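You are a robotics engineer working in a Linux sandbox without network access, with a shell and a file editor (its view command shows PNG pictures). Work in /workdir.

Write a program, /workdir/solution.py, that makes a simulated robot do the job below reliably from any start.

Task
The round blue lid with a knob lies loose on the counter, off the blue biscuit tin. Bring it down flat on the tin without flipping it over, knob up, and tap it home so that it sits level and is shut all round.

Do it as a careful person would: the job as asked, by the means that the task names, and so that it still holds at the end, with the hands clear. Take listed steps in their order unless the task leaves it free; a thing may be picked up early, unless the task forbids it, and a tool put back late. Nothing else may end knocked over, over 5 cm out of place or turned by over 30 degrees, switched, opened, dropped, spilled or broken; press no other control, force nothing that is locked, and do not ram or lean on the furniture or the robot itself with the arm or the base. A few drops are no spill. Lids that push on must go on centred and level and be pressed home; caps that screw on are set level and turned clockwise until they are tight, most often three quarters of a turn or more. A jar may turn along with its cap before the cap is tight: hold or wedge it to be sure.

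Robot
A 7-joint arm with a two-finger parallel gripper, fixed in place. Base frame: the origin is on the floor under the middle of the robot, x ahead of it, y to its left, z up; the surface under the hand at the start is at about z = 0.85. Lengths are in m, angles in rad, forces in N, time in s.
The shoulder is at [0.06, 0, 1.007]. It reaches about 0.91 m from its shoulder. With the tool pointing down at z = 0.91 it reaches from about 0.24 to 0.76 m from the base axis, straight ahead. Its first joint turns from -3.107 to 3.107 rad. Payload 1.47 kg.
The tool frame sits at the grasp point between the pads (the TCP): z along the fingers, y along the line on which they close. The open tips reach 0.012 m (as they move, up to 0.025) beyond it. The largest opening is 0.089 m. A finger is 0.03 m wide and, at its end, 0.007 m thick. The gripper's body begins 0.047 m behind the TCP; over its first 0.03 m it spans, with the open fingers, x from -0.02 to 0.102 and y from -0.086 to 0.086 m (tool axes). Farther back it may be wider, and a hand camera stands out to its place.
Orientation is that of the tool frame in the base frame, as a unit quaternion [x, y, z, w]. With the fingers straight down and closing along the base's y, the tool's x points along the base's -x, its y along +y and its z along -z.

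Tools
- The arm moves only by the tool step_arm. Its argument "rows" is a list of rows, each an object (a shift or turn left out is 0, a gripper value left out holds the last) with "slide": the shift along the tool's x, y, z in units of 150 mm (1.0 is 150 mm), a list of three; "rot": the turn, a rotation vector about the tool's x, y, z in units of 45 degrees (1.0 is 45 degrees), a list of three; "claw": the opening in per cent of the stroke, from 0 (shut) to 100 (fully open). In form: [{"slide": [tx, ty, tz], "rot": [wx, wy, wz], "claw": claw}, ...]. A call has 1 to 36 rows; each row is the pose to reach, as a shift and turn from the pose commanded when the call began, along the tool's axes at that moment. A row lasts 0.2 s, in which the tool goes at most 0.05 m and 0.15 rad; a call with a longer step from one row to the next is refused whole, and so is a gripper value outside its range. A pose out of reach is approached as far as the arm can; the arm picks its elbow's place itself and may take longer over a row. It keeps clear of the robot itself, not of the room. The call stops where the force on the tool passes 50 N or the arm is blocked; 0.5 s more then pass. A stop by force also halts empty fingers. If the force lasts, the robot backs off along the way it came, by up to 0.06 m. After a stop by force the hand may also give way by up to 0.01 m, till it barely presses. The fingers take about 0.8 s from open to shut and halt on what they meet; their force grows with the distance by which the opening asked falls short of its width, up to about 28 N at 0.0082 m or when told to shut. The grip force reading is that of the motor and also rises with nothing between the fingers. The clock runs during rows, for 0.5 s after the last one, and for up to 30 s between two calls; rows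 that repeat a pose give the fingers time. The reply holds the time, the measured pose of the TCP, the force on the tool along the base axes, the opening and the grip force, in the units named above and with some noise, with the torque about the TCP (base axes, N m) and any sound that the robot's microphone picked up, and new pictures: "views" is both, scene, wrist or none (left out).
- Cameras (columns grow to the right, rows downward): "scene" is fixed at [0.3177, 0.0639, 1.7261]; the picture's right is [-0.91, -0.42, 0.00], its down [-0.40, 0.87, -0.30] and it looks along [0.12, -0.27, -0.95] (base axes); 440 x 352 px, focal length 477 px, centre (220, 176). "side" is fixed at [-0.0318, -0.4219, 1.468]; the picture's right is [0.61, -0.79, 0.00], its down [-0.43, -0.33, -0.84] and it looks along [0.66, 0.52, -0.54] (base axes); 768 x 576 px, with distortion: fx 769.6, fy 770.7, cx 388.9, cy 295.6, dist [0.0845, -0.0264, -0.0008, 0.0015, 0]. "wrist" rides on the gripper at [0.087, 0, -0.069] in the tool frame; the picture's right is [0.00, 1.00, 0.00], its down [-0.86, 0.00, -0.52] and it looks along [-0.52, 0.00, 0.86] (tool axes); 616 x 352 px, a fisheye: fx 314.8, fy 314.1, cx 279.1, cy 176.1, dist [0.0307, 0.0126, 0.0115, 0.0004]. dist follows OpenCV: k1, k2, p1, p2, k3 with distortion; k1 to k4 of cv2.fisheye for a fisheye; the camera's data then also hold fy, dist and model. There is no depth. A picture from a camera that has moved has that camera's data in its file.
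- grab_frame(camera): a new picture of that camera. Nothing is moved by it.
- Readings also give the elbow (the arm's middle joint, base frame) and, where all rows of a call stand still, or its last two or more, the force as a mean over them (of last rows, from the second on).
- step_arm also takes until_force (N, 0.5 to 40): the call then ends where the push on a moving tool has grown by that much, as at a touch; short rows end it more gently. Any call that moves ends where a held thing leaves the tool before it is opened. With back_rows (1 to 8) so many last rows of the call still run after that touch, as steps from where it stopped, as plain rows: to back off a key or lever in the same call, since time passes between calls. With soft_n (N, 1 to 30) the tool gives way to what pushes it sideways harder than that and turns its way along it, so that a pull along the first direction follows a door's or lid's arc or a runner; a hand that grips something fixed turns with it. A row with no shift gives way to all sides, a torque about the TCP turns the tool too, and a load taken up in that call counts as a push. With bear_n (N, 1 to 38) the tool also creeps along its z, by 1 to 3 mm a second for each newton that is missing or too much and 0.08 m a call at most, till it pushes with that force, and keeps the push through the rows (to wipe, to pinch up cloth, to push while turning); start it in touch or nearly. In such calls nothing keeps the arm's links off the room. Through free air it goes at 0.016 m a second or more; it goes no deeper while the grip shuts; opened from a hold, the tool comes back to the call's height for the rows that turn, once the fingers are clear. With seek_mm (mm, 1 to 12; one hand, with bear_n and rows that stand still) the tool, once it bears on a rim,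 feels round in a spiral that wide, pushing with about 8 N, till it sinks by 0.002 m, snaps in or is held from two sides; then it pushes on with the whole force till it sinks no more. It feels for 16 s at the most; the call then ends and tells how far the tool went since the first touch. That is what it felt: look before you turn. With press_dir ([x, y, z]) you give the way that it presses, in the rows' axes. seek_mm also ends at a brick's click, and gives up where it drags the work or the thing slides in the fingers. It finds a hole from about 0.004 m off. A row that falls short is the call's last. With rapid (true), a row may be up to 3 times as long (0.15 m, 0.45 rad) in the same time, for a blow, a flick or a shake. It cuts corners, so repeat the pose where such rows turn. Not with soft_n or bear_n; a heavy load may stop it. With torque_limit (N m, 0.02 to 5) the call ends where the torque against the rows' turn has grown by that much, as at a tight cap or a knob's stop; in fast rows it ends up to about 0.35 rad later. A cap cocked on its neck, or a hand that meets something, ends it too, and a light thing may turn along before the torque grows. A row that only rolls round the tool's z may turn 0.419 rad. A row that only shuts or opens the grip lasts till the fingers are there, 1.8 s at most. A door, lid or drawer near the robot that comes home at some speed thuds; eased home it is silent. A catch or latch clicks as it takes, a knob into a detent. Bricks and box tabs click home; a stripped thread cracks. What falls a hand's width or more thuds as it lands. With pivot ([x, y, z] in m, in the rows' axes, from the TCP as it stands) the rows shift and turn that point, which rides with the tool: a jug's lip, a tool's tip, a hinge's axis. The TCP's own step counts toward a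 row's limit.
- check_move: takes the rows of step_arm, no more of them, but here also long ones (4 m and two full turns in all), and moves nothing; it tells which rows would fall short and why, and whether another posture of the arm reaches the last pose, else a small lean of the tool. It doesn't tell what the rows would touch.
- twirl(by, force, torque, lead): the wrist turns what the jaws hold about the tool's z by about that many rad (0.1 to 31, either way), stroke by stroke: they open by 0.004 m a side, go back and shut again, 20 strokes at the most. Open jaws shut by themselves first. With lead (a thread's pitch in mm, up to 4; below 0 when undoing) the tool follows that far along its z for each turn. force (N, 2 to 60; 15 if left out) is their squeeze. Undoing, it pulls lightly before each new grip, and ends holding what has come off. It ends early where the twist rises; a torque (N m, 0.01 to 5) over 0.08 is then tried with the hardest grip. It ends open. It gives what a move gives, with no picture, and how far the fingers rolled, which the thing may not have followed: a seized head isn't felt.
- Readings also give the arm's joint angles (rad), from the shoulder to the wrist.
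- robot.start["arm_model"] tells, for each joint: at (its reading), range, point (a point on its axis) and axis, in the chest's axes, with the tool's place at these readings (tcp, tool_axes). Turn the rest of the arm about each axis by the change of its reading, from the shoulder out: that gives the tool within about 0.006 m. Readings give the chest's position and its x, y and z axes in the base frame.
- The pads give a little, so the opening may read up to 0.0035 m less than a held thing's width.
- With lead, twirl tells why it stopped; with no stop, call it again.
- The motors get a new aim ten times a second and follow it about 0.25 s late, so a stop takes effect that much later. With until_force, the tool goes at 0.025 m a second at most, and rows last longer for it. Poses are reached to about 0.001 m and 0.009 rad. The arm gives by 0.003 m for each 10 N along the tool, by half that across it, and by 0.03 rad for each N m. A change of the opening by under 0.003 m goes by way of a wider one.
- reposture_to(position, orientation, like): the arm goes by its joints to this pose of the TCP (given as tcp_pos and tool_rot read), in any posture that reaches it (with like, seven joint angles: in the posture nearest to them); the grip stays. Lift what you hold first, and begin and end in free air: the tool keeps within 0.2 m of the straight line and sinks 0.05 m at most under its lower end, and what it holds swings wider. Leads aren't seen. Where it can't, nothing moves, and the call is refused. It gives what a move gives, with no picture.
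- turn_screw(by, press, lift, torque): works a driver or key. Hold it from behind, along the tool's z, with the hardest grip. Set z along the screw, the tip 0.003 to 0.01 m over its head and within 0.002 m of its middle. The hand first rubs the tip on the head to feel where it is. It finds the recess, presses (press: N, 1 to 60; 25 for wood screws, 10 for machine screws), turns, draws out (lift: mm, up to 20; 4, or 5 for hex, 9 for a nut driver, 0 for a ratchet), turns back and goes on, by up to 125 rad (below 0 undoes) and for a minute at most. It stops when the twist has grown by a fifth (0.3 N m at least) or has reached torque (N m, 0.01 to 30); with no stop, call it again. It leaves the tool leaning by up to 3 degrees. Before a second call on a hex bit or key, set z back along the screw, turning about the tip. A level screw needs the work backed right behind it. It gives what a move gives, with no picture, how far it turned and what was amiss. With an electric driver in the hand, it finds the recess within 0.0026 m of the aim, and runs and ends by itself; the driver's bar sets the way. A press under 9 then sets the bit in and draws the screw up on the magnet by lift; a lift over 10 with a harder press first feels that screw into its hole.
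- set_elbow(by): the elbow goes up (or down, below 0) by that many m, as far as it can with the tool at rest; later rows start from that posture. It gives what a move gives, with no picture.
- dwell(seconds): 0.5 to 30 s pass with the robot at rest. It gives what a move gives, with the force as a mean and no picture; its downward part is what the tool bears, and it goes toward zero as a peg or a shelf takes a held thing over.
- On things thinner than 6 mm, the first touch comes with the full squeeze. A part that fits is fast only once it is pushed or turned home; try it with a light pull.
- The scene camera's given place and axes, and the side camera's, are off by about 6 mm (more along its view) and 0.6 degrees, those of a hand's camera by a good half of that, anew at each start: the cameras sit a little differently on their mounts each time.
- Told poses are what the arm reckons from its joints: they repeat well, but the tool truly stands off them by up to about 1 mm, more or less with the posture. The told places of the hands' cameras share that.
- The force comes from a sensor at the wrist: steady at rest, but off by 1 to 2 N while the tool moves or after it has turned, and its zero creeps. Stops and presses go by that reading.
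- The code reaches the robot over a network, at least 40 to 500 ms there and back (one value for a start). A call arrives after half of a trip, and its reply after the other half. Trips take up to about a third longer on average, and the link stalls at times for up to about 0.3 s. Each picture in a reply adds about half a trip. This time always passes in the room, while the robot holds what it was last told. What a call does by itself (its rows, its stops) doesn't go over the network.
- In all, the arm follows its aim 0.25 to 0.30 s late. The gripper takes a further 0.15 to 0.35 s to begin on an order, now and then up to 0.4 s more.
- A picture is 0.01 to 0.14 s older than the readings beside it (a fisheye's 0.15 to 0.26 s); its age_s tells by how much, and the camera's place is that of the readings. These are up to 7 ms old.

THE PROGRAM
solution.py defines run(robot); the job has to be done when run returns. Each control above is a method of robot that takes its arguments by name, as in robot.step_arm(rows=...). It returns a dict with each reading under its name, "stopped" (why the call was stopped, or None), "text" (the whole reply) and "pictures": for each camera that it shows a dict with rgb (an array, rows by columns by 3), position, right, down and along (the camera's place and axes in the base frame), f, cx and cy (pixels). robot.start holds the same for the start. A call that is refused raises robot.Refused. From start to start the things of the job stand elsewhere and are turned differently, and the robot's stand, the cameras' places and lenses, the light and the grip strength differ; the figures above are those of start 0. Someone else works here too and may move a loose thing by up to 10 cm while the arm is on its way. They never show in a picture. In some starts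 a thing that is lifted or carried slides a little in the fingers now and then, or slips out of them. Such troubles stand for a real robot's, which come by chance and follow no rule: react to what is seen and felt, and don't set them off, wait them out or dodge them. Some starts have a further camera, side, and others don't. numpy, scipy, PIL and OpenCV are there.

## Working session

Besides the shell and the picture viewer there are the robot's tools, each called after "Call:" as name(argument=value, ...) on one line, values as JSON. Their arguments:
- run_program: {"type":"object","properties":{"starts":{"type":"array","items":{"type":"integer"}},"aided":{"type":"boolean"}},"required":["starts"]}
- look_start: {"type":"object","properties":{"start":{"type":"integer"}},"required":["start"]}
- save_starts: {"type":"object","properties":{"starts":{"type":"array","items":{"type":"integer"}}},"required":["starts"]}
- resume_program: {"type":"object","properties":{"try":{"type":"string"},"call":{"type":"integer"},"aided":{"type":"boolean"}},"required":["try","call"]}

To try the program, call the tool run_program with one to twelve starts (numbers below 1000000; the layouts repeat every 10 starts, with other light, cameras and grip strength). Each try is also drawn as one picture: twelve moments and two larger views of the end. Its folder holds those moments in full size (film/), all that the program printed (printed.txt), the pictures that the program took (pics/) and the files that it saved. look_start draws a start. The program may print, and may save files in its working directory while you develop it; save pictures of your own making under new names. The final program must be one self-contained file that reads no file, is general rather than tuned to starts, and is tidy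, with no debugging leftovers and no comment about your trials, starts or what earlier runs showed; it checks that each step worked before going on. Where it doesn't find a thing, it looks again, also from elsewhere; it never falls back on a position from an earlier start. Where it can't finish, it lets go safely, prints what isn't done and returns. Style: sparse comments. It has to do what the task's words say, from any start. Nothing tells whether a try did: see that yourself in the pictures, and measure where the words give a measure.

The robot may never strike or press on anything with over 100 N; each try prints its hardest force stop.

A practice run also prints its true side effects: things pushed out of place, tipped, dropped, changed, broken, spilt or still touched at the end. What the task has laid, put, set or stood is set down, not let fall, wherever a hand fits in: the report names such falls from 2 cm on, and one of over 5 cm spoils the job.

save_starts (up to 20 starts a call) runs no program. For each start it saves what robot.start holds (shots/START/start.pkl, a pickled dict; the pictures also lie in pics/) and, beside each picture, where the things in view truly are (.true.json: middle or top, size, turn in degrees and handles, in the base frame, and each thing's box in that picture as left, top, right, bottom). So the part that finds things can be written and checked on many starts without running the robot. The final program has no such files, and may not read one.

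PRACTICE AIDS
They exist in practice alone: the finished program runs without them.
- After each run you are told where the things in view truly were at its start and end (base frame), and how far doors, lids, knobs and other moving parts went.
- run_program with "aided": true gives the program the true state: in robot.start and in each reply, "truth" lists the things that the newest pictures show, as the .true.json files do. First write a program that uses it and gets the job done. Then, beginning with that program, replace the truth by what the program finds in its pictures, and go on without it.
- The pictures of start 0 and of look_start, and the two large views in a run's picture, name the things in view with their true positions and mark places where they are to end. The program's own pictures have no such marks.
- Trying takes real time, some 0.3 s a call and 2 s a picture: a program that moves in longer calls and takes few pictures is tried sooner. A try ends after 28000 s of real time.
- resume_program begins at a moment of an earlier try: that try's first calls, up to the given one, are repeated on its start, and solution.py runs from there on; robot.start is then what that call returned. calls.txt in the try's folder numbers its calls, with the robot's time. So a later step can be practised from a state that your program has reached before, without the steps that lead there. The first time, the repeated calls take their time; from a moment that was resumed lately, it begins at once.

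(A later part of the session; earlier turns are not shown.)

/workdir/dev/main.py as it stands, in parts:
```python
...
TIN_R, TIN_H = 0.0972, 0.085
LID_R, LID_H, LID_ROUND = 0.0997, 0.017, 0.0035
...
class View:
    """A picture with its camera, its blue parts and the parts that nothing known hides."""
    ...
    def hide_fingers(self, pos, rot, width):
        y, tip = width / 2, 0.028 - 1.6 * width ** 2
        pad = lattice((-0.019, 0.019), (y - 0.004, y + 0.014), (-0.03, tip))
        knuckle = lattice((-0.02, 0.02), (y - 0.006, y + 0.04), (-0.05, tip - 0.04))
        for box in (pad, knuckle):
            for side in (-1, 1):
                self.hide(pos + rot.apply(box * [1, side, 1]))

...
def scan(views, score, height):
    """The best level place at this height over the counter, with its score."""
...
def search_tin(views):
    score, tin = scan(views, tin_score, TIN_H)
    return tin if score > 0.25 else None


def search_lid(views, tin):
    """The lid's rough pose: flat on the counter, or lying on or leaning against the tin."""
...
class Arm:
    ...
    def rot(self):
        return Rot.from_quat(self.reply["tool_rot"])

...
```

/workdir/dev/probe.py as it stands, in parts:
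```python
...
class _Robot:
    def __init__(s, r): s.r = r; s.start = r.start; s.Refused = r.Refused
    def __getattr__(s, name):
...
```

```bash
cd /workdir; cat > dev/t8.py <<'E'
import sys,glob,json; sys.path.insert(0,'dev')
from main import *
from multiprocessing import Pool
TIN={0:(.477,-.025),1:(.475,.125),2:(.574,-.003),3:(.561,.24),4:(.643,.006),5:(.64,.012),6:(.697,-.044),7:(.522,.013),8:(.64,-.112),9:(.671,-.029)}
LID={0:(.54,-.24),1:(.54,-.24),2:(.59,-.29),3:(.59,-.24),4:(.64,-.24),5:(.64,-.29),6:(.64,-.34),7:(.54,-.29),8:(.59,-.34),9:(.59,-.34)}
def load(f):
    j=json.load(open(f[:-3]+'json')); j['rgb']=cv2.imread(f)[...,::-1].copy(); return View(j)
def one(a):
    s,d=a
    if d.startswith('shots'):
        import pickle; P=pickle.load(open(d+'/start.pkl','rb'))['pictures']; V=[View(P[c]) for c in ('scene','wrist')]
    else: V=[load(f'{d}/pics/000_{c}.png') for c in ('scene','wrist')]
    p=V[1].pic; y=np.array(p['right']); z=.8557*np.array(p['along'])-.5175*np.array(p['down']); rot=Rot.from_matrix(np.array([np.cross(y,z),y,z]).T)
    V[1].hide_fingers(V[1].eye-rot.apply([.087,0,-.069]),rot,.089)
    ts,_=scan(V,tin_score,TIN_H); ls,_=scan(V,lid_score,LID_H); tin=search_tin(V); lid=search_lid(V,tin)
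    e=lambda o,T:None if o is None else int(1e3*np.linalg.norm(o.centre[:2]-T[s%10]))
    return s,round(float(ts),2),e(tin,TIN),round(float(ls),2),e(lid,LID)
D={int(d.split('start')[1]):d for d in sorted(glob.glob('runs/0*')) if glob.glob(d+'/pics/000_side.png')}
D.update({int(d.split('/')[1]):d for d in glob.glob('shots/*')})
R=Pool(4).map(one,sorted(D.items()))
print(len(R)); print([r for r in R if r[2] is None or r[4] is None or r[2]>30 or r[4]>30]); print('min scores',sorted(r[1] for r in R)[:6],sorted(r[3] for r in R)[:6])
E
python dev/t8.py
```

```text
73
[]
min scores [0.39, 0.43, 0.48, 0.54, 0.56, 0.6] [0.84, 0.92, 0.92, 0.98, 0.98, 1.04]
```

```bash
cd /workdir; cp solution.py dev/final_021.py; (cat dev/main.py; sed "s/s.start = r.start;/s.start = dict(r.start, pictures={k: v for k, v in r.start['pictures'].items() if k != 'side'});/" dev/probe.py) > solution.py; grep -n "k != 'side'" solution.py | cut -c1-80
```

```text
741:    def __init__(s, r): s.r = r; s.start = dict(r.start, pictures={k: v for 
```

Call:
run_program(starts=[283,204,350,317], aided=true)

```text
start 283: the program ran to its end; ended at 152 s after 80 calls; force stops 0; side effects: none; picture: runs/022_start283/film.png
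truly, at the start (base frame, m): biscuit tin middle [0.561, 0.24, 0.892], turned 98.0 degrees; microwave low power button middle [0.695, 0.309, 1.043], slid to -0.0 (shut 0.0, open 0.001); microwave medium power button middle [0.695, 0.281, 1.043], slid to -0.0 (shut 0.0, open 0.001); microwave high power button middle [0.695, 0.253, 1.043], slid to -0.0 (shut 0.0, open 0.001)
truly, at the end (base frame, m): biscuit tin middle [0.561, 0.24, 0.892], turned 98.0 degrees; lid middle [0.561, 0.24, 0.939], turned -28.0 degrees; microwave high power button middle [0.695, 0.253, 1.043], slid to -0.0 (shut 0.0, open 0.001); microwave 10 s button middle [0.695, 0.26, 0.994], slid to -0.0 (shut 0.0, open 0.001); microwave medium power button middle [0.695, 0.281, 1.043], slid to -0.0 (shut 0.0, open 0.001); microwave start button middle [0.695, 0.26, 0.961], slid to -0.0 (shut 0.0, open 0.001); microwave low power button middle [0.695, 0.309, 1.043], slid to -0.0 (shut 0.0, open 0.001); microwave 1 min button middle [0.695, 0.302, 0.994], slid to -0.0 (shut 0.0, open 0.001); microwave stop button middle [0.695, 0.302, 0.961], slid to -0.0 (shut 0.0, open 0.001)
truly, parts that move: microwave low power button slides from 0 (shut) to 1 (open) mm: -0 at the start, -0 to -0 on the way, -0 at the end; microwave medium power button slides from 0 (shut) to 1 (open) mm: -0 at the start, -0 to -0 on the way, -0 at the end; microwave high power button slides from 0 (shut) to 1 (open) mm: -0 at the start, -0 to -0 on the way, -0 at the end; microwave 10 s button slides from 0 (shut) to 1 (open) mm: -0 at the start, -0 to -0 on the way, -0 at the end; microwave start button slides from 0 (shut) to 1 (open) mm: -0 at the start, -0 to -0 on the way, -0 at the end; microwave 1 min button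 slides from 0 (shut) to 1 (open) mm: -0 at the start, -0 to -0 on the way, -0 at the end; microwave stop button slides from 0 (shut) to 1 (open) mm: -0 at the start, -0 to -0 on the way, -0 at the end; microwave door turns from 0 (shut) to 100 (open) degrees: 0 at the start, 0 to 0 on the way, 0 at the end
INJ drop 0.18
Setback: the lid is not seen in the fingers
The lid is on the tin, level and tapped home.
t 151.4 latched True

start 204: the program ran to its end; ended at 143 s after 82 calls; force stops 0; side effects: none; picture: runs/022_start204/film.png
truly, at the start (base frame, m): biscuit tin middle [0.643, 0.006, 0.893], turned 7.0 degrees
truly, at the end (base frame, m): biscuit tin middle [0.645, 0.006, 0.893], turned 7.0 degrees; lid middle [0.644, 0.006, 0.939], turned -72.0 degrees
truly, parts that move: microwave high power button slides from 0 (shut) to 1 (open) mm: -0 at the start, -0 to -0 on the way, -0 at the end; microwave 10 s button slides from 0 (shut) to 1 (open) mm: -0 at the start, -0 to -0 on the way, -0 at the end; microwave medium power button slides from 0 (shut) to 1 (open) mm: -0 at the start, -0 to -0 on the way, -0 at the end; microwave start button slides from 0 (shut) to 1 (open) mm: -0 at the start, -0 to -0 on the way, -0 at the end; microwave 1 min button slides from 0 (shut) to 1 (open) mm: -0 at the start, -0 to -0 on the way, -0 at the end; microwave low power button slides from 0 (shut) to 1 (open) mm: -0 at the start, -0 to -0 on the way, -0 at the end; microwave stop button slides from 0 (shut) to 1 (open) mm: -0 at the start, -0 to -0 on the way, -0 at the end
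INJ drop 0.012
Setback: the lid is not seen in the fingers
The lid is on the tin, level and tapped home.
t 143.2 latched True

start 350: the program ran to its end; ended at 117 s after 76 calls; force stops 0; side effects: none; picture: runs/022_start350/film.png
truly, at the start (base frame, m): biscuit tin middle [0.477, -0.025, 0.892], turned 91.0 degrees; microwave high power button middle [0.645, 0.253, 1.043], slid to -0.0 (shut 0.0, open 0.001); microwave medium power button middle [0.645, 0.281, 1.043], slid to -0.0 (shut 0.0, open 0.001); microwave low power button middle [0.645, 0.309, 1.043], slid to -0.0 (shut 0.0, open 0.001); microwave 10 s button middle [0.645, 0.26, 0.994], slid to -0.0 (shut 0.0, open 0.001); microwave 1 min button middle [0.645, 0.302, 0.994], slid to -0.0 (shut 0.0, open 0.001); microwave start button middle [0.645, 0.26, 0.961], slid to -0.0 (shut 0.0, open 0.001); microwave stop button middle [0.645, 0.302, 0.961], slid to -0.0 (shut 0.0, open 0.001); microwave door middle [0.661, 0.54, 0.997], turned to 0.0 degrees (shut 0.0, open 100.0); microwave middle [0.831, 0.494, 0.99], turned -90.0 degrees
truly, at the end (base frame, m): biscuit tin middle [0.462, 0.042, 0.892], turned 91.0 degrees; lid middle [0.463, 0.042, 0.939], turned -58.0 degrees; microwave high power button middle [0.645, 0.253, 1.043], slid to -0.0 (shut 0.0, open 0.001); microwave 10 s button middle [0.645, 0.26, 0.994], slid to -0.0 (shut 0.0, open 0.001); microwave medium power button middle [0.645, 0.281, 1.043], slid to -0.0 (shut 0.0, open 0.001); microwave start button middle [0.645, 0.26, 0.961], slid to -0.0 (shut 0.0, open 0.001); microwave low power button middle [0.645, 0.309, 1.043], slid to -0.0 (shut 0.0, open 0.001); microwave 1 min button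 middle [0.645, 0.302, 0.994], slid to -0.0 (shut 0.0, open 0.001); microwave stop button middle [0.645, 0.302, 0.961], slid to -0.0 (shut 0.0, open 0.001)
truly, parts that move: microwave high power button slides from 0 (shut) to 1 (open) mm: -0 at the start, -0 to -0 on the way, -0 at the end; microwave medium power button slides from 0 (shut) to 1 (open) mm: -0 at the start, -0 to -0 on the way, -0 at the end; microwave low power button slides from 0 (shut) to 1 (open) mm: -0 at the start, -0 to -0 on the way, -0 at the end; microwave 10 s button slides from 0 (shut) to 1 (open) mm: -0 at the start, -0 to -0 on the way, -0 at the end; microwave 1 min button slides from 0 (shut) to 1 (open) mm: -0 at the start, -0 to -0 on the way, -0 at the end; microwave start button slides from 0 (shut) to 1 (open) mm: -0 at the start, -0 to -0 on the way, -0 at the end; microwave stop button slides from 0 (shut) to 1 (open) mm: -0 at the start, -0 to -0 on the way, -0 at the end; microwave door turns from 0 (shut) to 100 (open) degrees: 0 at the start, 0 to 0 on the way, 0 at the end
Setback: the views of the tin do not agree
INJ tin [-86.49  39.3    0.  ]
The lid is on the tin, level and tapped home.
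t 117.1 latched True

start 317: the program ran to its end; ended at 189 s after 122 calls; force stops 0; side effects: none; picture: runs/022_start317/film.png
truly, at the start (base frame, m): biscuit tin middle [0.522, 0.013, 0.892], turned 95.0 degrees; microwave high power button middle [0.645, 0.203, 1.043], slid to -0.0 (shut 0.0, open 0.001); microwave 10 s button middle [0.645, 0.21, 0.994], slid to -0.0 (shut 0.0, open 0.001); microwave start button middle [0.645, 0.21, 0.961], slid to -0.0 (shut 0.0, open 0.001); microwave 1 min button middle [0.645, 0.252, 0.994], slid to -0.0 (shut 0.0, open 0.001); microwave stop button middle [0.645, 0.252, 0.961], slid to -0.0 (shut 0.0, open 0.001)
truly, at the end (base frame, m): biscuit tin middle [0.522, 0.013, 0.892], turned 95.0 degrees; lid middle [0.522, 0.013, 0.938], turned -57.0 degrees; microwave high power button middle [0.645, 0.203, 1.043], slid to -0.0 (shut 0.0, open 0.001); microwave 10 s button middle [0.645, 0.21, 0.994], slid to -0.0 (shut 0.0, open 0.001); microwave medium power button middle [0.645, 0.231, 1.043], slid to -0.0 (shut 0.0, open 0.001); microwave start button middle [0.645, 0.21, 0.961], slid to -0.0 (shut 0.0, open 0.001); microwave low power button middle [0.645, 0.259, 1.043], slid to -0.0 (shut 0.0, open 0.001); microwave 1 min button middle [0.645, 0.252, 0.994], slid to -0.0 (shut 0.0, open 0.001); microwave stop button middle [0.645, 0.252, 0.961], slid to -0.0 (shut 0.0, open 0.001)
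truly, parts that move: microwave high power button slides from 0 (shut) to 1 (open) mm: -0 at the start, -0 to -0 on the way, -0 at the end; microwave 10 s button slides from 0 (shut) to 1 (open) mm: -0 at the start, -0 to -0 on the way, -0 at the end; microwave start button slides from 0 (shut) to 1 (open) mm: -0 at the start, -0 to -0 on the way, -0 at the end; microwave 1 min button slides from 0 (shut) to 1 (open) mm: -0 at the start, -0 to -0 on the way, -0 at the end; microwave stop button slides from 0 (shut) to 1 (open) mm: -0 at the start, -0 to -0 on the way, -0 at the end; microwave medium power button slides from 0 (shut) to 1 (open) mm: -0 at the start, -0 to -0 on the way, -0 at the end; microwave low power button slides from 0 (shut) to 1 (open) mm: -0 at the start, -0 to -0 on the way, -0 at the end; microwave door turns from 0 (shut) to 100 (open) degrees: 0 at the start, 0 to 0 on the way, 0 at the end
INJ tin [-31.81  89.52   0.  ]
Setback: the tin is not where it was
Setback: a move was stopped in row 7: the held thing left the tool; the commanded pose is now the measured one
The lid is on the tin, level and tapped home.
t 188.8 latched True
```

```bash
cd /workdir && cp dev/main.py solution.py && cmp dev/main.py dev/final_021.py && wc -l solution.py && cat solution.py
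```

```text
726 solution.py
"""Sets the loose lid on the biscuit tin, knob up, and taps it home."""
from collections import namedtuple

import cv2
import numpy as np
from scipy import ndimage
from scipy.optimize import least_squares
from scipy.spatial.transform import Rotation as Rot

COUNTER_Z = 0.85
TIN_R, TIN_H = 0.0972, 0.085
LID_R, LID_H, LID_ROUND = 0.0997, 0.017, 0.0035
KNOB_R, KNOB_H = 0.0105, 0.017
SEATED = 0.004  # the shut lid's top over the tin's rim

# Heights of the TCP over the lid's top.
TOUCH, GRIP = 0.024, 0.027

TIP_WIDTH = 0.026
SHOULDER = np.array([0.06, 0.0, 1.007])
ARM_SPAN, WRIST_RISE, WRIST_SETBACK = 0.641, 0.247, 0.076
GIVE = 0.0008  # m that the arm gives way for each N, at most
TRAVEL_Z, CARRY_Z = 1.07, 1.015
YAW = -0.55  # from the arm's heading; keeps the last joint off its stops
PEEKS = [-0.02, -0.09, -0.08], [-0.02, -0.045, -0.075]  # from the rim's middle, in the tool's axes
OPEN, AJAR, SHUT = 100, 55, 0
ATTEMPTS = 16
UP = np.array([0.0, 0.0, 1.0])

# A round face: the lid's top or the tin's rim.
Disc = namedtuple("Disc", "centre normal")


class Setback(Exception):
    """A step did not work."""


# ---------------------------------------------------------------- geometry

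def unit(v):
    return v / (np.linalg.norm(v, axis=-1, keepdims=True) + 1e-12)


def flat(v, normal=UP):
    return v - (v @ normal) * normal


def apart(a, b, normal=UP):
    return np.linalg.norm(flat(a - b, normal))


def angle(a, b):
    return np.arccos(np.clip(a @ b, -1, 1))


def swing(a, b):
    """The least turn that takes direction a to direction b."""
    return Rot.from_rotvec(unit(np.cross(a, b)) * angle(a, b))


def at_height(point, z):
    return np.array([point[0], point[1], z])


def bearing(a):
    return np.array([np.cos(a), np.sin(a), 0.0])


def heading(point):
    return np.arctan2(point[1] - SHOULDER[1], point[0] - SHOULDER[0])


def facing(point, normal=UP):
    """The tool's orientation for work on a face at this point."""
    down = Rot.from_rotvec(UP * (heading(point) + YAW)) * Rot.from_quat([0, 1, 0, 0])
    return swing(UP, normal) * down


def standby(a):
    return at_height(SHOULDER + 0.3 * bearing(a), TRAVEL_Z + 0.02)


def within_reach(point, rot):
    """The point, drawn toward the robot if the arm would have to stretch out straight."""
    out = bearing(heading(point))
    wrist = point - rot.apply([0, 0, WRIST_RISE]) - WRIST_SETBACK * out - SHOULDER
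    room = np.sqrt(ARM_SPAN ** 2 - wrist[2] ** 2)
    return point - max(0, np.linalg.norm(flat(wrist)) - room) * out


def lattice(*axes):
    return np.stack(np.meshgrid(*axes), -1).reshape(-1, len(axes))


def spokes(normal, count):
    u = unit(np.cross([0.0, 1.0, 0.0], normal))
    a = np.arange(count)[:, None] * 2 * np.pi / count
    return np.cos(a) * u + np.sin(a) * np.cross(normal, u)


def on_counter(lid):
    return lid.centre[2] < COUNTER_Z + LID_H + 0.025 and angle(lid.normal, UP) < 0.1


def seated(lid, tin):
    """Whether the lid's skirt is down over the rim all round."""
    rise = (lid.centre - tin.centre) @ tin.normal - SEATED
    widest_gap = abs(rise) + LID_R * np.sin(angle(lid.normal, tin.normal))
    return widest_gap < 0.005 and apart(lid.centre, tin.centre) < 0.12


# ------------------------------------------------------------------ seeing

class View:
    """A picture with its camera, its blue parts and the parts that nothing known hides."""

    def __init__(self, pic):
        self.pic = pic
        self.eye = np.array(pic["position"], float)
        self.skew = np.zeros(3)
        self.rgb = cv2.GaussianBlur(np.asarray(pic["rgb"], np.float32), (0, 0), 0.7)
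        self.log = np.log(self.rgb + 12)
        tint = np.log(cv2.GaussianBlur(self.rgb, (0, 0), 0.7) + 4) @ np.float32([-0.6, -0.4, 1])
        self.blue = np.clip((tint - float(np.percentile(tint, 20)) - 0.3) / 0.2, 0, 1)
        self.free = np.ones(tint.shape, np.float32)

    def project(self, points):
        pic, k = self.pic, self.pic.get("dist")
        axes = Rot.from_rotvec(self.skew).as_matrix() @ [pic["right"], pic["down"], pic["along"]]
        x, y, z = np.moveaxis((points - self.eye) @ axes.T, -1, 0)
        r = np.hypot(x, y) + 1e-12
        if pic.get("model") == "fisheye":
            t = np.minimum(np.arctan2(r, z), 1.6)
            scale = t * np.polyval([*k[3::-1], 1], t * t) / r
            x, y = x * scale, y * scale
        else:
            x, y = x / np.maximum(z, r), y / np.maximum(z, r)
            if k is not None:
                r2 = x * x + y * y
                scale = np.polyval([k[4], k[1], k[0], 1], r2) + 2 * (k[2] * y + k[3] * x)
                x, y = x * scale + k[3] * r2, y * scale + k[2] * r2
        return np.stack([pic["f"] * x + pic["cx"], pic.get("fy", pic["f"]) * y + pic["cy"]], -1)

    def hide(self, points):
        hull = cv2.convexHull(np.round(self.project(points)).astype(np.int32))
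        cv2.fillConvexPoly(self.free, hull, 0)

    def hide_fingers(self, pos, rot, width):
        y, tip = width / 2, 0.028 - 1.6 * width ** 2
        pad = lattice((-0.019, 0.019), (y - 0.004, y + 0.014), (-0.03, tip))
        knuckle = lattice((-0.02, 0.02), (y - 0.006, y + 0.04), (-0.05, tip - 0.04))
        for box in (pad, knuckle):
            for side in (-1, 1):
                self.hide(pos + rot.apply(box * [1, side, 1]))

    def hide_lid(self, lid):
        self.hide(lid.centre + (LID_R + 0.002) * spokes(lid.normal, 48))


def sample(image, px):
    out = cv2.remap(image, px.reshape(-1, px.shape[-2], 2).astype(np.float32), None, cv2.INTER_LINEAR)
    return out.reshape(px.shape[:-1] + image.shape[2:])


def outward(px):
    along = np.roll(px, -1, -2) - np.roll(px, 1, -2)
    return unit(np.stack([-along[..., 1], along[..., 0]], -1))


def lid_score(view, centres, normal):
    """How much each place looks like a blue disc of the lid's size."""
    out = spokes(normal, 32)
    ring = centres[:, None] + LID_R * out
    skirt_shows = ((view.eye - ring) * out).sum(-1, keepdims=True) > 0
    ring = ring - skirt_shows * LID_H * normal
    a, b = view.project(ring - 0.008 * out), view.project(ring + 0.008 * out)
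    seen = sample(view.free, a) * sample(view.free, b)
    edge = (seen * sample(view.blue, a) * (1 - sample(view.blue, b))).mean(-1)
    face = view.project(centres[:, None] + out * np.resize([0.035, 0.07], (32, 1)))
    free = sample(view.free, face)
    return edge * ((sample(view.blue, face) * free).sum(-1) / (free.sum(-1) + 1)) ** 2


def tin_score(view, centres, normal):
    """How much each place looks like a rim with bare metal inside and a blue wall below."""
    out = spokes(normal, 32)
    ring = centres[:, None] + TIN_R * out
    a, b = view.project(ring - 0.007 * out), view.project(ring + 0.007 * out)
    seen = sample(view.free, a) * sample(view.free, b)
    step = np.linalg.norm(sample(view.log, a) - sample(view.log, b), axis=-1)
    edge = (seen * np.minimum(step / 0.5, 1)).mean(-1)
    inside = view.project(centres[:, None] + out * np.resize([0.04, 0.085], (32, 1)))
    hollow = 1 - sample(view.blue, inside).mean(-1)
    wall = view.project(ring - TIN_H / 2 * UP)
    foot = view.project(ring - TIN_H * UP + 0.012 * out)
    near = np.clip((unit(view.eye - ring) * out).sum(-1) * 5, 0, 1) * sample(view.free, wall)
    paint = (near * sample(view.blue, wall) * (1 - sample(view.blue, foot))).sum(-1)
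    return edge * hollow ** 2 * (paint + 0.5) / (near.sum(-1) + 2)


def scan(views, score, height):
    """The best level place at this height over the counter, with its score."""
    xs, ys = np.arange(0.25, 0.95, 0.01), np.arange(-0.7, 0.7, 0.01)
    places = lattice(xs, ys, [COUNTER_Z + height])
    maps = [score(view, places, UP).reshape(len(ys), len(xs)) for view in views]
    total = sum(0.9 * ndimage.maximum_filter(m, 3) + 0.1 * m for m in maps)
    return total.max(), Disc(places[total.argmax()], UP)


def search_tin(views):
    score, tin = scan(views, tin_score, TIN_H)
    return tin if score > 0.25 else None


def search_lid(views, tin):
    """The lid's rough pose: flat on the counter, or lying on or leaning against the tin."""
    best, lid = scan(views, lid_score, LID_H)
    if tin is not None and (best < 0.25 * len(views) or apart(lid.centre, tin.centre) < 0.21):
        span = np.arange(-0.19, 0.2, 0.01)
        around = lattice(span, span, [0.0])
        for tilt in np.arange(0, 1.0, 0.16):
            for way in spokes(UP, 1 + int(30 * tilt)):
                normal = np.cos(tilt) * UP + np.sin(tilt) * way
                on = around[np.linalg.norm(around, axis=1) < TIN_R] + 0.015 * UP
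                leaning = around[unit(around) @ way > 0.9]
                leaning = leaning + (LID_R * np.sin(tilt) + LID_H * np.cos(tilt) - TIN_H) * UP
                places = tin.centre + np.vstack([on, leaning])
                total = sum(lid_score(view, places, normal) for view in views)
                if total.max() > best:
                    best, lid = total.max(), Disc(places[total.argmax()], normal)
    return lid if best > 0.3 else None


def rim_outline(view, tin):
    return view.project(tin.centre + TIN_R * spokes(tin.normal, 180))


def lid_outline(view, lid):
    out = spokes(lid.normal, 180)
    core = lid.centre + (LID_R - LID_ROUND) * out - LID_ROUND * lid.normal
    beyond = ((view.eye - core) * out).sum(1, keepdims=True) - LID_ROUND
    above = (view.eye - core) @ lid.normal[:, None]
    shoulder = core + LID_ROUND * unit(above * out - beyond * lid.normal)
    foot = lid.centre + LID_R * out - LID_H * lid.normal
    return view.project(np.where(beyond > 0, foot, shoulder))


def find_edges(view, px, window, blue_inside):
    """The edge nearby for each outline point, its direction, and which were found and in sight."""
    out = outward(px)
    t = np.arange(-window, window + 0.01, 0.25)

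    def profile(image, shift):
        return sample(image, px[:, None] + (t + shift)[:, None] * out[:, None])

    step = np.linalg.norm(profile(view.rgb, 0.5) - profile(view.rgb, -0.5), axis=-1)
    free = profile(view.free, -3) * profile(view.free, 3) > 0.99
    inner, outer = profile(view.blue, -3), profile(view.blue, 3)
    fitting = step * free * ((inner * (1 - outer) if blue_inside else 1 - inner) > 0.3)
    peak = t[fitting.argmax(1)]
    weight = step ** 2 * (abs(t - peak[:, None]) <= (1 if blue_inside else 3)) + 1e-9
    offset = weight @ t / weight.sum(1)
    return px + offset[:, None] * out, out, fitting.max(1) > 3, free[:, len(t) // 2]


def fit_disc(views, outline, guess, windows, slack=(0.05, 0.05, 0.05, 0.3, 0.3), skew_slack=0.0):
    """Fits a disc, and if allowed the camera's skew, to the edges in the views.

    Also gives, for the worst view, the share of the whole outline and of its visible part
    that lies on an edge.
    """
    scale = np.r_[slack, [skew_slack] * 3]
    tilts = spokes(guess.normal, 4)[:2]
    skew = views[0].skew

    def place(u):
        x = u * scale
        for view in views:
            view.skew = skew + x[5:]
        return Disc(guess.centre + x[:3], unit(guess.normal + x[3:5] @ tilts))

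    def misses(u):
        disc = place(u)
        return np.array([((outline(view, disc) - point) * out).sum(1)
                         for view, point, out in zip(views, points, outs)])

    u = np.zeros(8)
    for window in windows:
        disc = place(u)
        points, outs, found, visible = map(np.array, zip(*(
            find_edges(view, outline(view, disc), window, outline is lid_outline) for view in views)))
        for spread in (window / 3, window / 6, window / 9):
            weight = found / np.hypot(1, misses(u) / spread)
            u = least_squares(lambda u: np.r_[(weight * misses(u)).ravel(), u], u, method="lm").x
    hits = (found & (abs(misses(u)) < 1.5)).sum(1)
    return place(u), hits.min() / found.shape[1], (hits / (visible.sum(1) + 1)).min()


def fit_lid(views, guess):
    lid, whole, _ = fit_disc(views, lid_outline, guess, (40, 20, 10, 5, 5))
    for view in views:
        knob = view.project(lid.centre + KNOB_H * lid.normal + KNOB_R / 2 * spokes(lid.normal, 12))
        if sample(view.blue, knob).mean() > 0.5:
            return None
    return lid if whole > 0.25 else None


def find_fingertips(view, tips, rot, width):
    """How far off the picture shows the fingertips against the lid, along the tool's x and y."""
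    def blueness(points):
        return sample(view.rgb[..., 2] - view.rgb[..., 0], view.project(tips + points @ rot.as_matrix().T))

    shifts = np.arange(-0.02, 0.02, 0.0001)[:, None, None]
    finger = lattice([0.0], width / 2 + np.arange(-0.009, 0.02, 0.0003), np.arange(-0.026, -0.004, 0.001))
    left, right = (blueness(finger * [1, side, 1] + shifts * [0, 0.5, 0]) for side in (-1, 1))
    y = shifts[abs(left - right).mean(1).argmin()].item() / 2
    ends = lattice([TIP_WIDTH / 2], y + np.outer([-1, 1], width / 2 + np.array([0.002, 0.003, 0.004])), [0.0])
    rise = ndimage.gaussian_filter1d(blueness(ends + shifts * [1, 0, 0]).mean(1), 10, order=1)
    return np.array([shifts[rise.argmax()].item(), y, 0.0])


def find_rim(view, tin):
    """The rim in a close view: tries the places where most of a circle runs along an edge."""
    steps = np.arange(-0.12, 0.121, 0.003)
    places = tin.centre + lattice(steps, steps, [-0.003, 0.003])
    px = view.project(places[:, None] + TIN_R * spokes(tin.normal, 72))
    across = 2.5 * outward(px)

    def contrast(step):
        return np.linalg.norm(sample(view.log, px + step) - sample(view.log, px - step), axis=-1)

    edge = np.clip((contrast(across) - 2.5 * contrast(across[..., ::-1] * [1, -1])) / 0.15, 0, 1)
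    seen = sample(view.free, px - across) * sample(view.free, px + across)
    total = (seen * (edge * (1 - sample(view.blue, px - 2 * across)) - 0.15)).sum(-1)
    for _ in range(10):
        place = at_height(places[total.argmax()], tin.centre[2])
        rim, whole, visible = fit_disc([view], rim_outline, Disc(place, tin.normal), (10, 6, 6),
                                       slack=(0.02, 0.02, 0.002, 0.002, 0.002))
        if whole > 0.1 and visible > 0.65:
            return Disc(at_height(rim.centre, tin.centre[2]), tin.normal)
        total[np.linalg.norm(places - place, axis=1) < 0.02] = -np.inf
    return None


# ------------------------------------------------------------------ moving

class Arm:
    def __init__(self, robot):
        self.robot = robot
        self.reply = robot.start
        self.latched = False
        self.eye_skew = np.zeros(3)
        self.eye_shift = np.zeros(3)

    @property
    def pos(self):
        return np.array(self.reply["tcp_pos"], float)

    @property
    def rot(self):
        return Rot.from_quat(self.reply["tool_rot"])

    @property
    def width(self):
        return self.reply["gripper_width"]

    @property
    def holds_knob(self):
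        return abs(self.width - 2 * KNOB_R) < 0.008

    def step(self, rows, **options):
        """Runs the rows, listens for the lid's catch and tells why they stopped, if they did."""
< truncated lines 375-392 >
...      point = self.pos + s * shift
            nearest = within_reach(point, self.rot * Rot.from_rotvec(s * turn))
            rows.append(self.row(s * (shift + nearest - point), s * turn))
        if claw is not None:
            rows[0]["claw"] = claw
        self.travel(rows)

    def twist_free(self):
        """Lifts a little while twisting to and fro, so that the lid's edge does not pull the mat along."""
        twists = [0, 0, 0] + 3 * [0.06, 0.06, -0.06, -0.06] + [0]
        self.travel([self.row(min(0.005 * k, 0.012 + 0.001 * k) * UP, twist * UP)
                     for k, twist in enumerate(twists, 1)])

    def travel(self, rows):
        stopped = self.step(rows)
        if stopped:
            raise Setback(f"a move was {stopped}")

    def feel(self, shift, force, back=None, pace=0.002):
        """Advances until the push has grown by force, and tells whether it did."""
        count = min(34, 1 + int(np.linalg.norm(shift) / pace))
        rows = [self.row(shift * k / count) for k in range(1, count + 1)]
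        options = {}
        if back is not None:
            rows.append(self.row(shift + back))
            options["back_rows"] = 1
        return bool(self.step(rows, until_force=force, **options))

    def claw(self, opening):
        self.step([{"claw": opening}])

    def views(self, reply):
        views = []
        for camera, pic in reply["pictures"].items():
            view = View(pic)
            if camera == "wrist":
                view.skew = self.eye_skew
                view.eye += self.rot.apply(self.eye_shift)
                view.hide_fingers(self.pos, self.rot, self.width)
            views.append(view)
        return views

    def look(self, cameras=("wrist",)):
        return [view for camera in cameras for view in self.views(self.robot.grab_frame(camera=camera))]

    def unwind(self):
        """Draws back from the furniture and takes an elbow-up posture."""
        a = np.clip(heading(self.pos), -0.3, 0.3)
        spot = standby(a)
        self.move(spot, Rot.from_rotvec(UP * (a - heading(self.pos))) * self.rot)
        self.reply = self.robot.reposture_to(position=spot.tolist(), orientation=facing(spot).as_quat().tolist(),
                                             like=[float(a), -0.6, 0.0, 2.25, 0.0, 1.5, -np.pi - YAW])


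# ----------------------------------------------------------------- the job

class Job:
    def __init__(self, robot):
        self.robot = robot
        self.arm = Arm(robot)
        self.cameras = list(robot.start["pictures"])
        self.tin = self.lid = None
        self.held = None  # the lid in the tool's frame
        self.rest = None  # where the lid lay on the counter

    def work(self):
        views = self.arm.views(self.robot.start)
        self.tin = search_tin(views)
        self.lid = search_lid(views, self.tin)
        for attempt in range(ATTEMPTS):
            try:
                if attempt:
                    self.let_go()
                else:
                    self.arm.unwind()
                if attempt or self.tin is None or self.lid is None:
                    self.survey((0.3, 0.8) if attempt % 2 else (0.5, -0.3))
                if apart(self.lid.centre, self.tin.centre) > 0.18:
                    self.measure_tin()
                self.measure_lid()
                if not seated(self.lid, self.tin):
                    self.pick_up()
                    self.seat()
                    self.release()
                self.tap_home()
                return
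            except (Setback, self.robot.Refused) as why:
                print("Setback:", why)
        raise Setback("every attempt met a setback")

    def survey(self, headings):
        arm, views = self.arm, []
        for a in headings:
            arm.move(standby(a), facing(standby(a)), OPEN)
            views += arm.look(self.cameras if a == headings[-1] else ("wrist",))
        lid = search_lid(views, self.tin)
        if lid is None or self.tin is None or apart(lid.centre, self.tin.centre) > 0.18:
            self.tin = search_tin(views) or self.tin
        self.lid = lid
        if self.tin is None or self.lid is None:
            raise Setback(f"the {'tin' if self.tin is None else 'lid'} is not in sight")

    def measure_tin(self):
        """Fits the rim from above and from where the hand will be with the lid, so that errors cancel."""
        arm, tin = self.arm, self.tin
        for _ in range(3):
            expected = tin.centre
            rot = facing(expected)
            arm.move(expected + rot.apply([0.02, 0.0, -0.12]), rot, OPEN)
            views = arm.look()
            tin = find_rim(views[0], tin)
            if tin is None:
                raise Setback("the tin is not where it was")
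            if apart(tin.centre, expected) < 0.03:
                break
        for offset in (PEEKS[0], [0.0, 0.0, -0.036]):
            arm.move(tin.centre + rot.apply(offset), rot)
            views += arm.look()
        tin, whole, visible = fit_disc(views, rim_outline, tin, (18, 12, 6, 6), skew_slack=0.006)
        if whole < 0.3 or visible < 0.6:
            raise Setback("the views of the tin do not agree")
        self.tin, arm.eye_skew = tin, views[0].skew
        arm.move(at_height(arm.pos, CARRY_Z + 0.02))

    def measure_lid(self):
        arm = self.arm
        for _ in range(3):
            rot = facing(self.lid.centre)
            above = at_height(self.lid.centre, min(self.lid.centre[2] + 0.15, TRAVEL_Z))
            arm.move(above + rot.apply([0.02, -0.02, 0]), rot, OPEN)
            views = arm.look()
            expected, self.lid = self.lid, fit_lid(views, self.lid) or search_lid(views, self.tin)
            if self.lid is None:
                break
            if apart(self.lid.centre, expected.centre) > 0.035:
                continue
            if angle(self.lid.normal, UP) > 0.8:
                raise Setback("the lid stands too steeply to be taken by its knob")
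            arm.move(self.lid.centre + 0.07 * self.lid.normal, facing(*self.lid), AJAR)
            lid = fit_lid(views + arm.look(), self.lid)
            if lid is not None:
                self.lid = lid
                return
        raise Setback("the lid is not where it was, knob up")

    def straddle_knob(self):
        """Centres the fingers on the knob, so that they do not drag the lid as they shut."""
        arm, lid = self.arm, self.lid
        arm.move(lid.centre + (TOUCH + KNOB_H + 0.004) * lid.normal, facing(*lid))
        depth = TOUCH - 0.02 if on_counter(lid) else GRIP
        touched = arm.feel(lid.centre + depth * lid.normal - arm.pos, 2, pace=0.001)
        contact = arm.pos
        if touched:
            arm.move(contact + (GRIP - TOUCH) * lid.normal)
        views = arm.look()
        self.lid = lid = fit_lid(views, lid)
        if lid is None or apart(lid.centre, arm.pos, lid.normal) > 0.007:
            raise Setback("the knob is not between the fingers")
        if touched and on_counter(lid):
            self.rest = lid.centre
            sunk = np.array([0, 0, (contact - lid.centre) @ lid.normal - TOUCH])
            tips = arm.pos + arm.rot.apply(sunk + [0, 0, TOUCH])
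            self.correct_camera(sunk + find_fingertips(views[0], tips, arm.rot, arm.width))
        for _ in range(4):
            miss = flat(self.lid.centre - arm.pos, lid.normal)
            if np.all(abs(arm.rot.inv().apply(miss))[:2] < (0.002, 0.0003)):
                break
            arm.move(arm.pos + miss)

    def correct_camera(self, error):
        """Takes out an error in the hand camera's place, given in the tool's axes."""
        self.arm.eye_shift -= error
        self.lid, self.tin = (Disc(centre - facing(centre).apply(error), normal)
                              for centre, normal in (self.lid, self.tin))

    def pick_up(self):
        arm = self.arm
        self.straddle_knob()
        arm.claw(SHUT)
        if not arm.holds_knob:
            raise Setback("the fingers missed the knob")
        self.hold(self.lid)
        if on_counter(self.lid):
            arm.twist_free()
        arm.move(at_height(arm.pos, CARRY_Z + LID_R * np.sin(angle(self.lid.normal, UP))), pace=0.025)
        self.watch_lid()

    def hold(self, lid):
        back = self.arm.rot.inv()
        self.lid = lid
        self.held = Disc(back.apply(lid.centre - self.arm.pos), back.apply(lid.normal))

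    def watch_lid(self):
        """Measures how the lid sits in the fingers now, and gives the view past it."""
        arm = self.arm
        views = arm.look()
        lid = fit_lid(views, Disc(arm.pos + arm.rot.apply(self.held.centre), arm.rot.apply(self.held.normal)))
        if lid is None or not arm.holds_knob or np.linalg.norm(lid.centre - arm.pos) > GRIP + 0.02:
            raise Setback("the lid is not seen in the fingers")
        self.hold(lid)
        views[0].hide_lid(lid)
        return views

    def carry(self, centre, normal=UP, site=None):
        """Brings the lid's top to this pose, however it sits in the fingers."""
        rot = facing(self.tin.centre if site is None else site)
        rot = swing(rot.apply(self.held.normal), normal) * rot
        self.arm.move(centre - rot.apply(self.held.centre), rot, pace=0.025)
        return self.watch_lid()

    def peek(self, point, offset):
        return self.carry(point + facing(point).apply(offset) - GRIP * UP, site=point)

    def check_tin(self):
        """Looks past the held lid for the tin, and follows it if it has been moved."""
        tin = self.tin
        for _ in range(4):
            views = self.peek(tin.centre, PEEKS[0])
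            seen = find_rim(views[0], tin) or self.step_back_and_search()
            if seen is None:
                break
            if apart(seen.centre, tin.centre) < 0.012:
                views += self.peek(tin.centre, PEEKS[1])
                seen, whole, visible = fit_disc(views, rim_outline, seen, (10, 6, 6),
                                                slack=(0.02, 0.02, 0.0002, 0.001, 0.001))
                if whole > 0.05 and visible > 0.55:
                    if apart(seen.centre, self.tin.centre) > 0.003:
                        self.tin = seen
                    return
            tin = seen
        raise Setback("the tin is not where it was")

    def step_back_and_search(self):
        if self.rest is None:
            return None
        self.carry(at_height(self.rest, CARRY_Z - GRIP), site=self.rest)
        views = self.arm.look(self.cameras)
        for view in views:
            view.hide_lid(self.lid)
        tin = search_tin(views)
        if tin is not None:
            tin = self.tin = Disc(at_height(tin.centre, self.tin.centre[2]), self.tin.normal)
        return tin

    def seat(self):
        """Lowers the lid over the rim; where it catches, lifts it and tries toward that side."""
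        arm, tin = self.arm, None
        for _ in range(5):
            self.check_tin()
            if tin is not self.tin:
                tin, aim = self.tin, self.tin.centre
            self.carry(aim + (LID_H + 0.02) * tin.normal, tin.normal)
            for _ in range(3):
                self.carry(aim + (LID_H + 0.005) * tin.normal, tin.normal)
                if apart(self.lid.centre, aim, tin.normal) < 0.0006 and angle(self.lid.normal, tin.normal) < 0.015:
                    break
            unloaded = np.array(arm.reply["torque"])
            for force in (2, 3):
                touched = arm.feel(aim - self.lid.centre, force, pace=0.0014)
                torque = np.array(arm.reply["torque"]) - unloaded
                self.watch_lid()
                if touched and seated(self.lid, tin):
                    return
                caught = flat(np.cross(tin.normal, torque) + 3 * (tin.normal - self.lid.normal))
                if np.linalg.norm(caught) > 0.15:
                    aim = aim + 0.0013 * unit(caught)
                    break
            arm.move(arm.pos + 0.03 * tin.normal, pace=0.01)
            self.watch_lid()
        raise Setback("the lid keeps catching on the rim")

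    def release(self):
        arm = self.arm
        arm.claw(AJAR)
        self.held = None
        arm.move(arm.pos - arm.rot.apply([0, 0, 0.03]), pace=0.015)

    def tap(self, point, force):
        """Taps a point of the lid with the shut fingertips, from straight above."""
        arm, normal = self.arm, self.tin.normal
        clear = self.lid.centre + (TOUCH + KNOB_H + 0.01) * normal
        above = clear + flat(point - clear, normal)
        arm.move(above, facing(*self.tin))
        gap = (above - point) @ normal - TOUCH
        arm.feel(-(gap + 0.006 + GIVE * force) * normal, force, back=gap * normal)
        arm.move(above)

    def tap_home(self):
        """Taps the knob and then lightly round it, harder each time until the lid has snapped shut."""
        self.inspect()
        for force in (6, 10, 16, 25):
            self.tap(self.lid.centre + KNOB_H * self.lid.normal, force)
            self.inspect()
            for way in spokes(self.lid.normal, 3):
                self.tap(self.lid.centre - LID_R / 2 * way, 3)
            self.inspect()
            if self.arm.latched:
                return

    def inspect(self):
        arm = self.arm
        arm.move(self.lid.centre + 0.07 * self.tin.normal, facing(*self.tin), SHUT, pace=0.02)
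        lid = fit_lid(arm.look(), self.lid)
        if lid is None or not seated(lid, self.tin):
            raise Setback("the lid does not sit level on the tin")
        self.lid = lid
        self.tin = Disc(at_height(lid.centre, self.tin.centre[2]), self.tin.normal)

    def let_go(self):
        """Sets the lid down if it is still held, and lifts the open hand clear."""
        arm = self.arm
        if self.held is not None and arm.holds_knob:
            if self.rest is not None:
                away = flat(self.rest - self.tin.centre)
                spot = self.tin.centre + unit(away) * max(np.linalg.norm(away), LID_R + TIN_R + 0.02)
                rot = swing(facing(spot).apply(self.held.normal), UP) * facing(spot)
                arm.move(at_height(arm.pos, CARRY_Z), pace=0.025)
                arm.move(at_height(spot, CARRY_Z), rot, pace=0.025)
            arm.feel(at_height(arm.pos, COUNTER_Z + TOUCH) - arm.pos, 3, pace=0.004)
        self.release()
        arm.move(at_height(arm.pos, TRAVEL_Z))


def run(robot):
    job = Job(robot)
    try:
        job.work()
        print("The lid is on the tin, level and tapped home." if job.arm.latched
              else "The lid is on the tin, level and tapped down, but it was not heard to snap shut.")
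    except (Setback, robot.Refused) as why:
        print(f"Not done: the lid is not shut on the tin, as {why}.")
    try:
        job.let_go()
        spot = standby(np.clip(heading(job.arm.pos), -0.3, 0.3))
        job.arm.move(spot, facing(spot))
    except (Setback, robot.Refused) as why:
        print(f"The hand is not clear, as {why}.")
```

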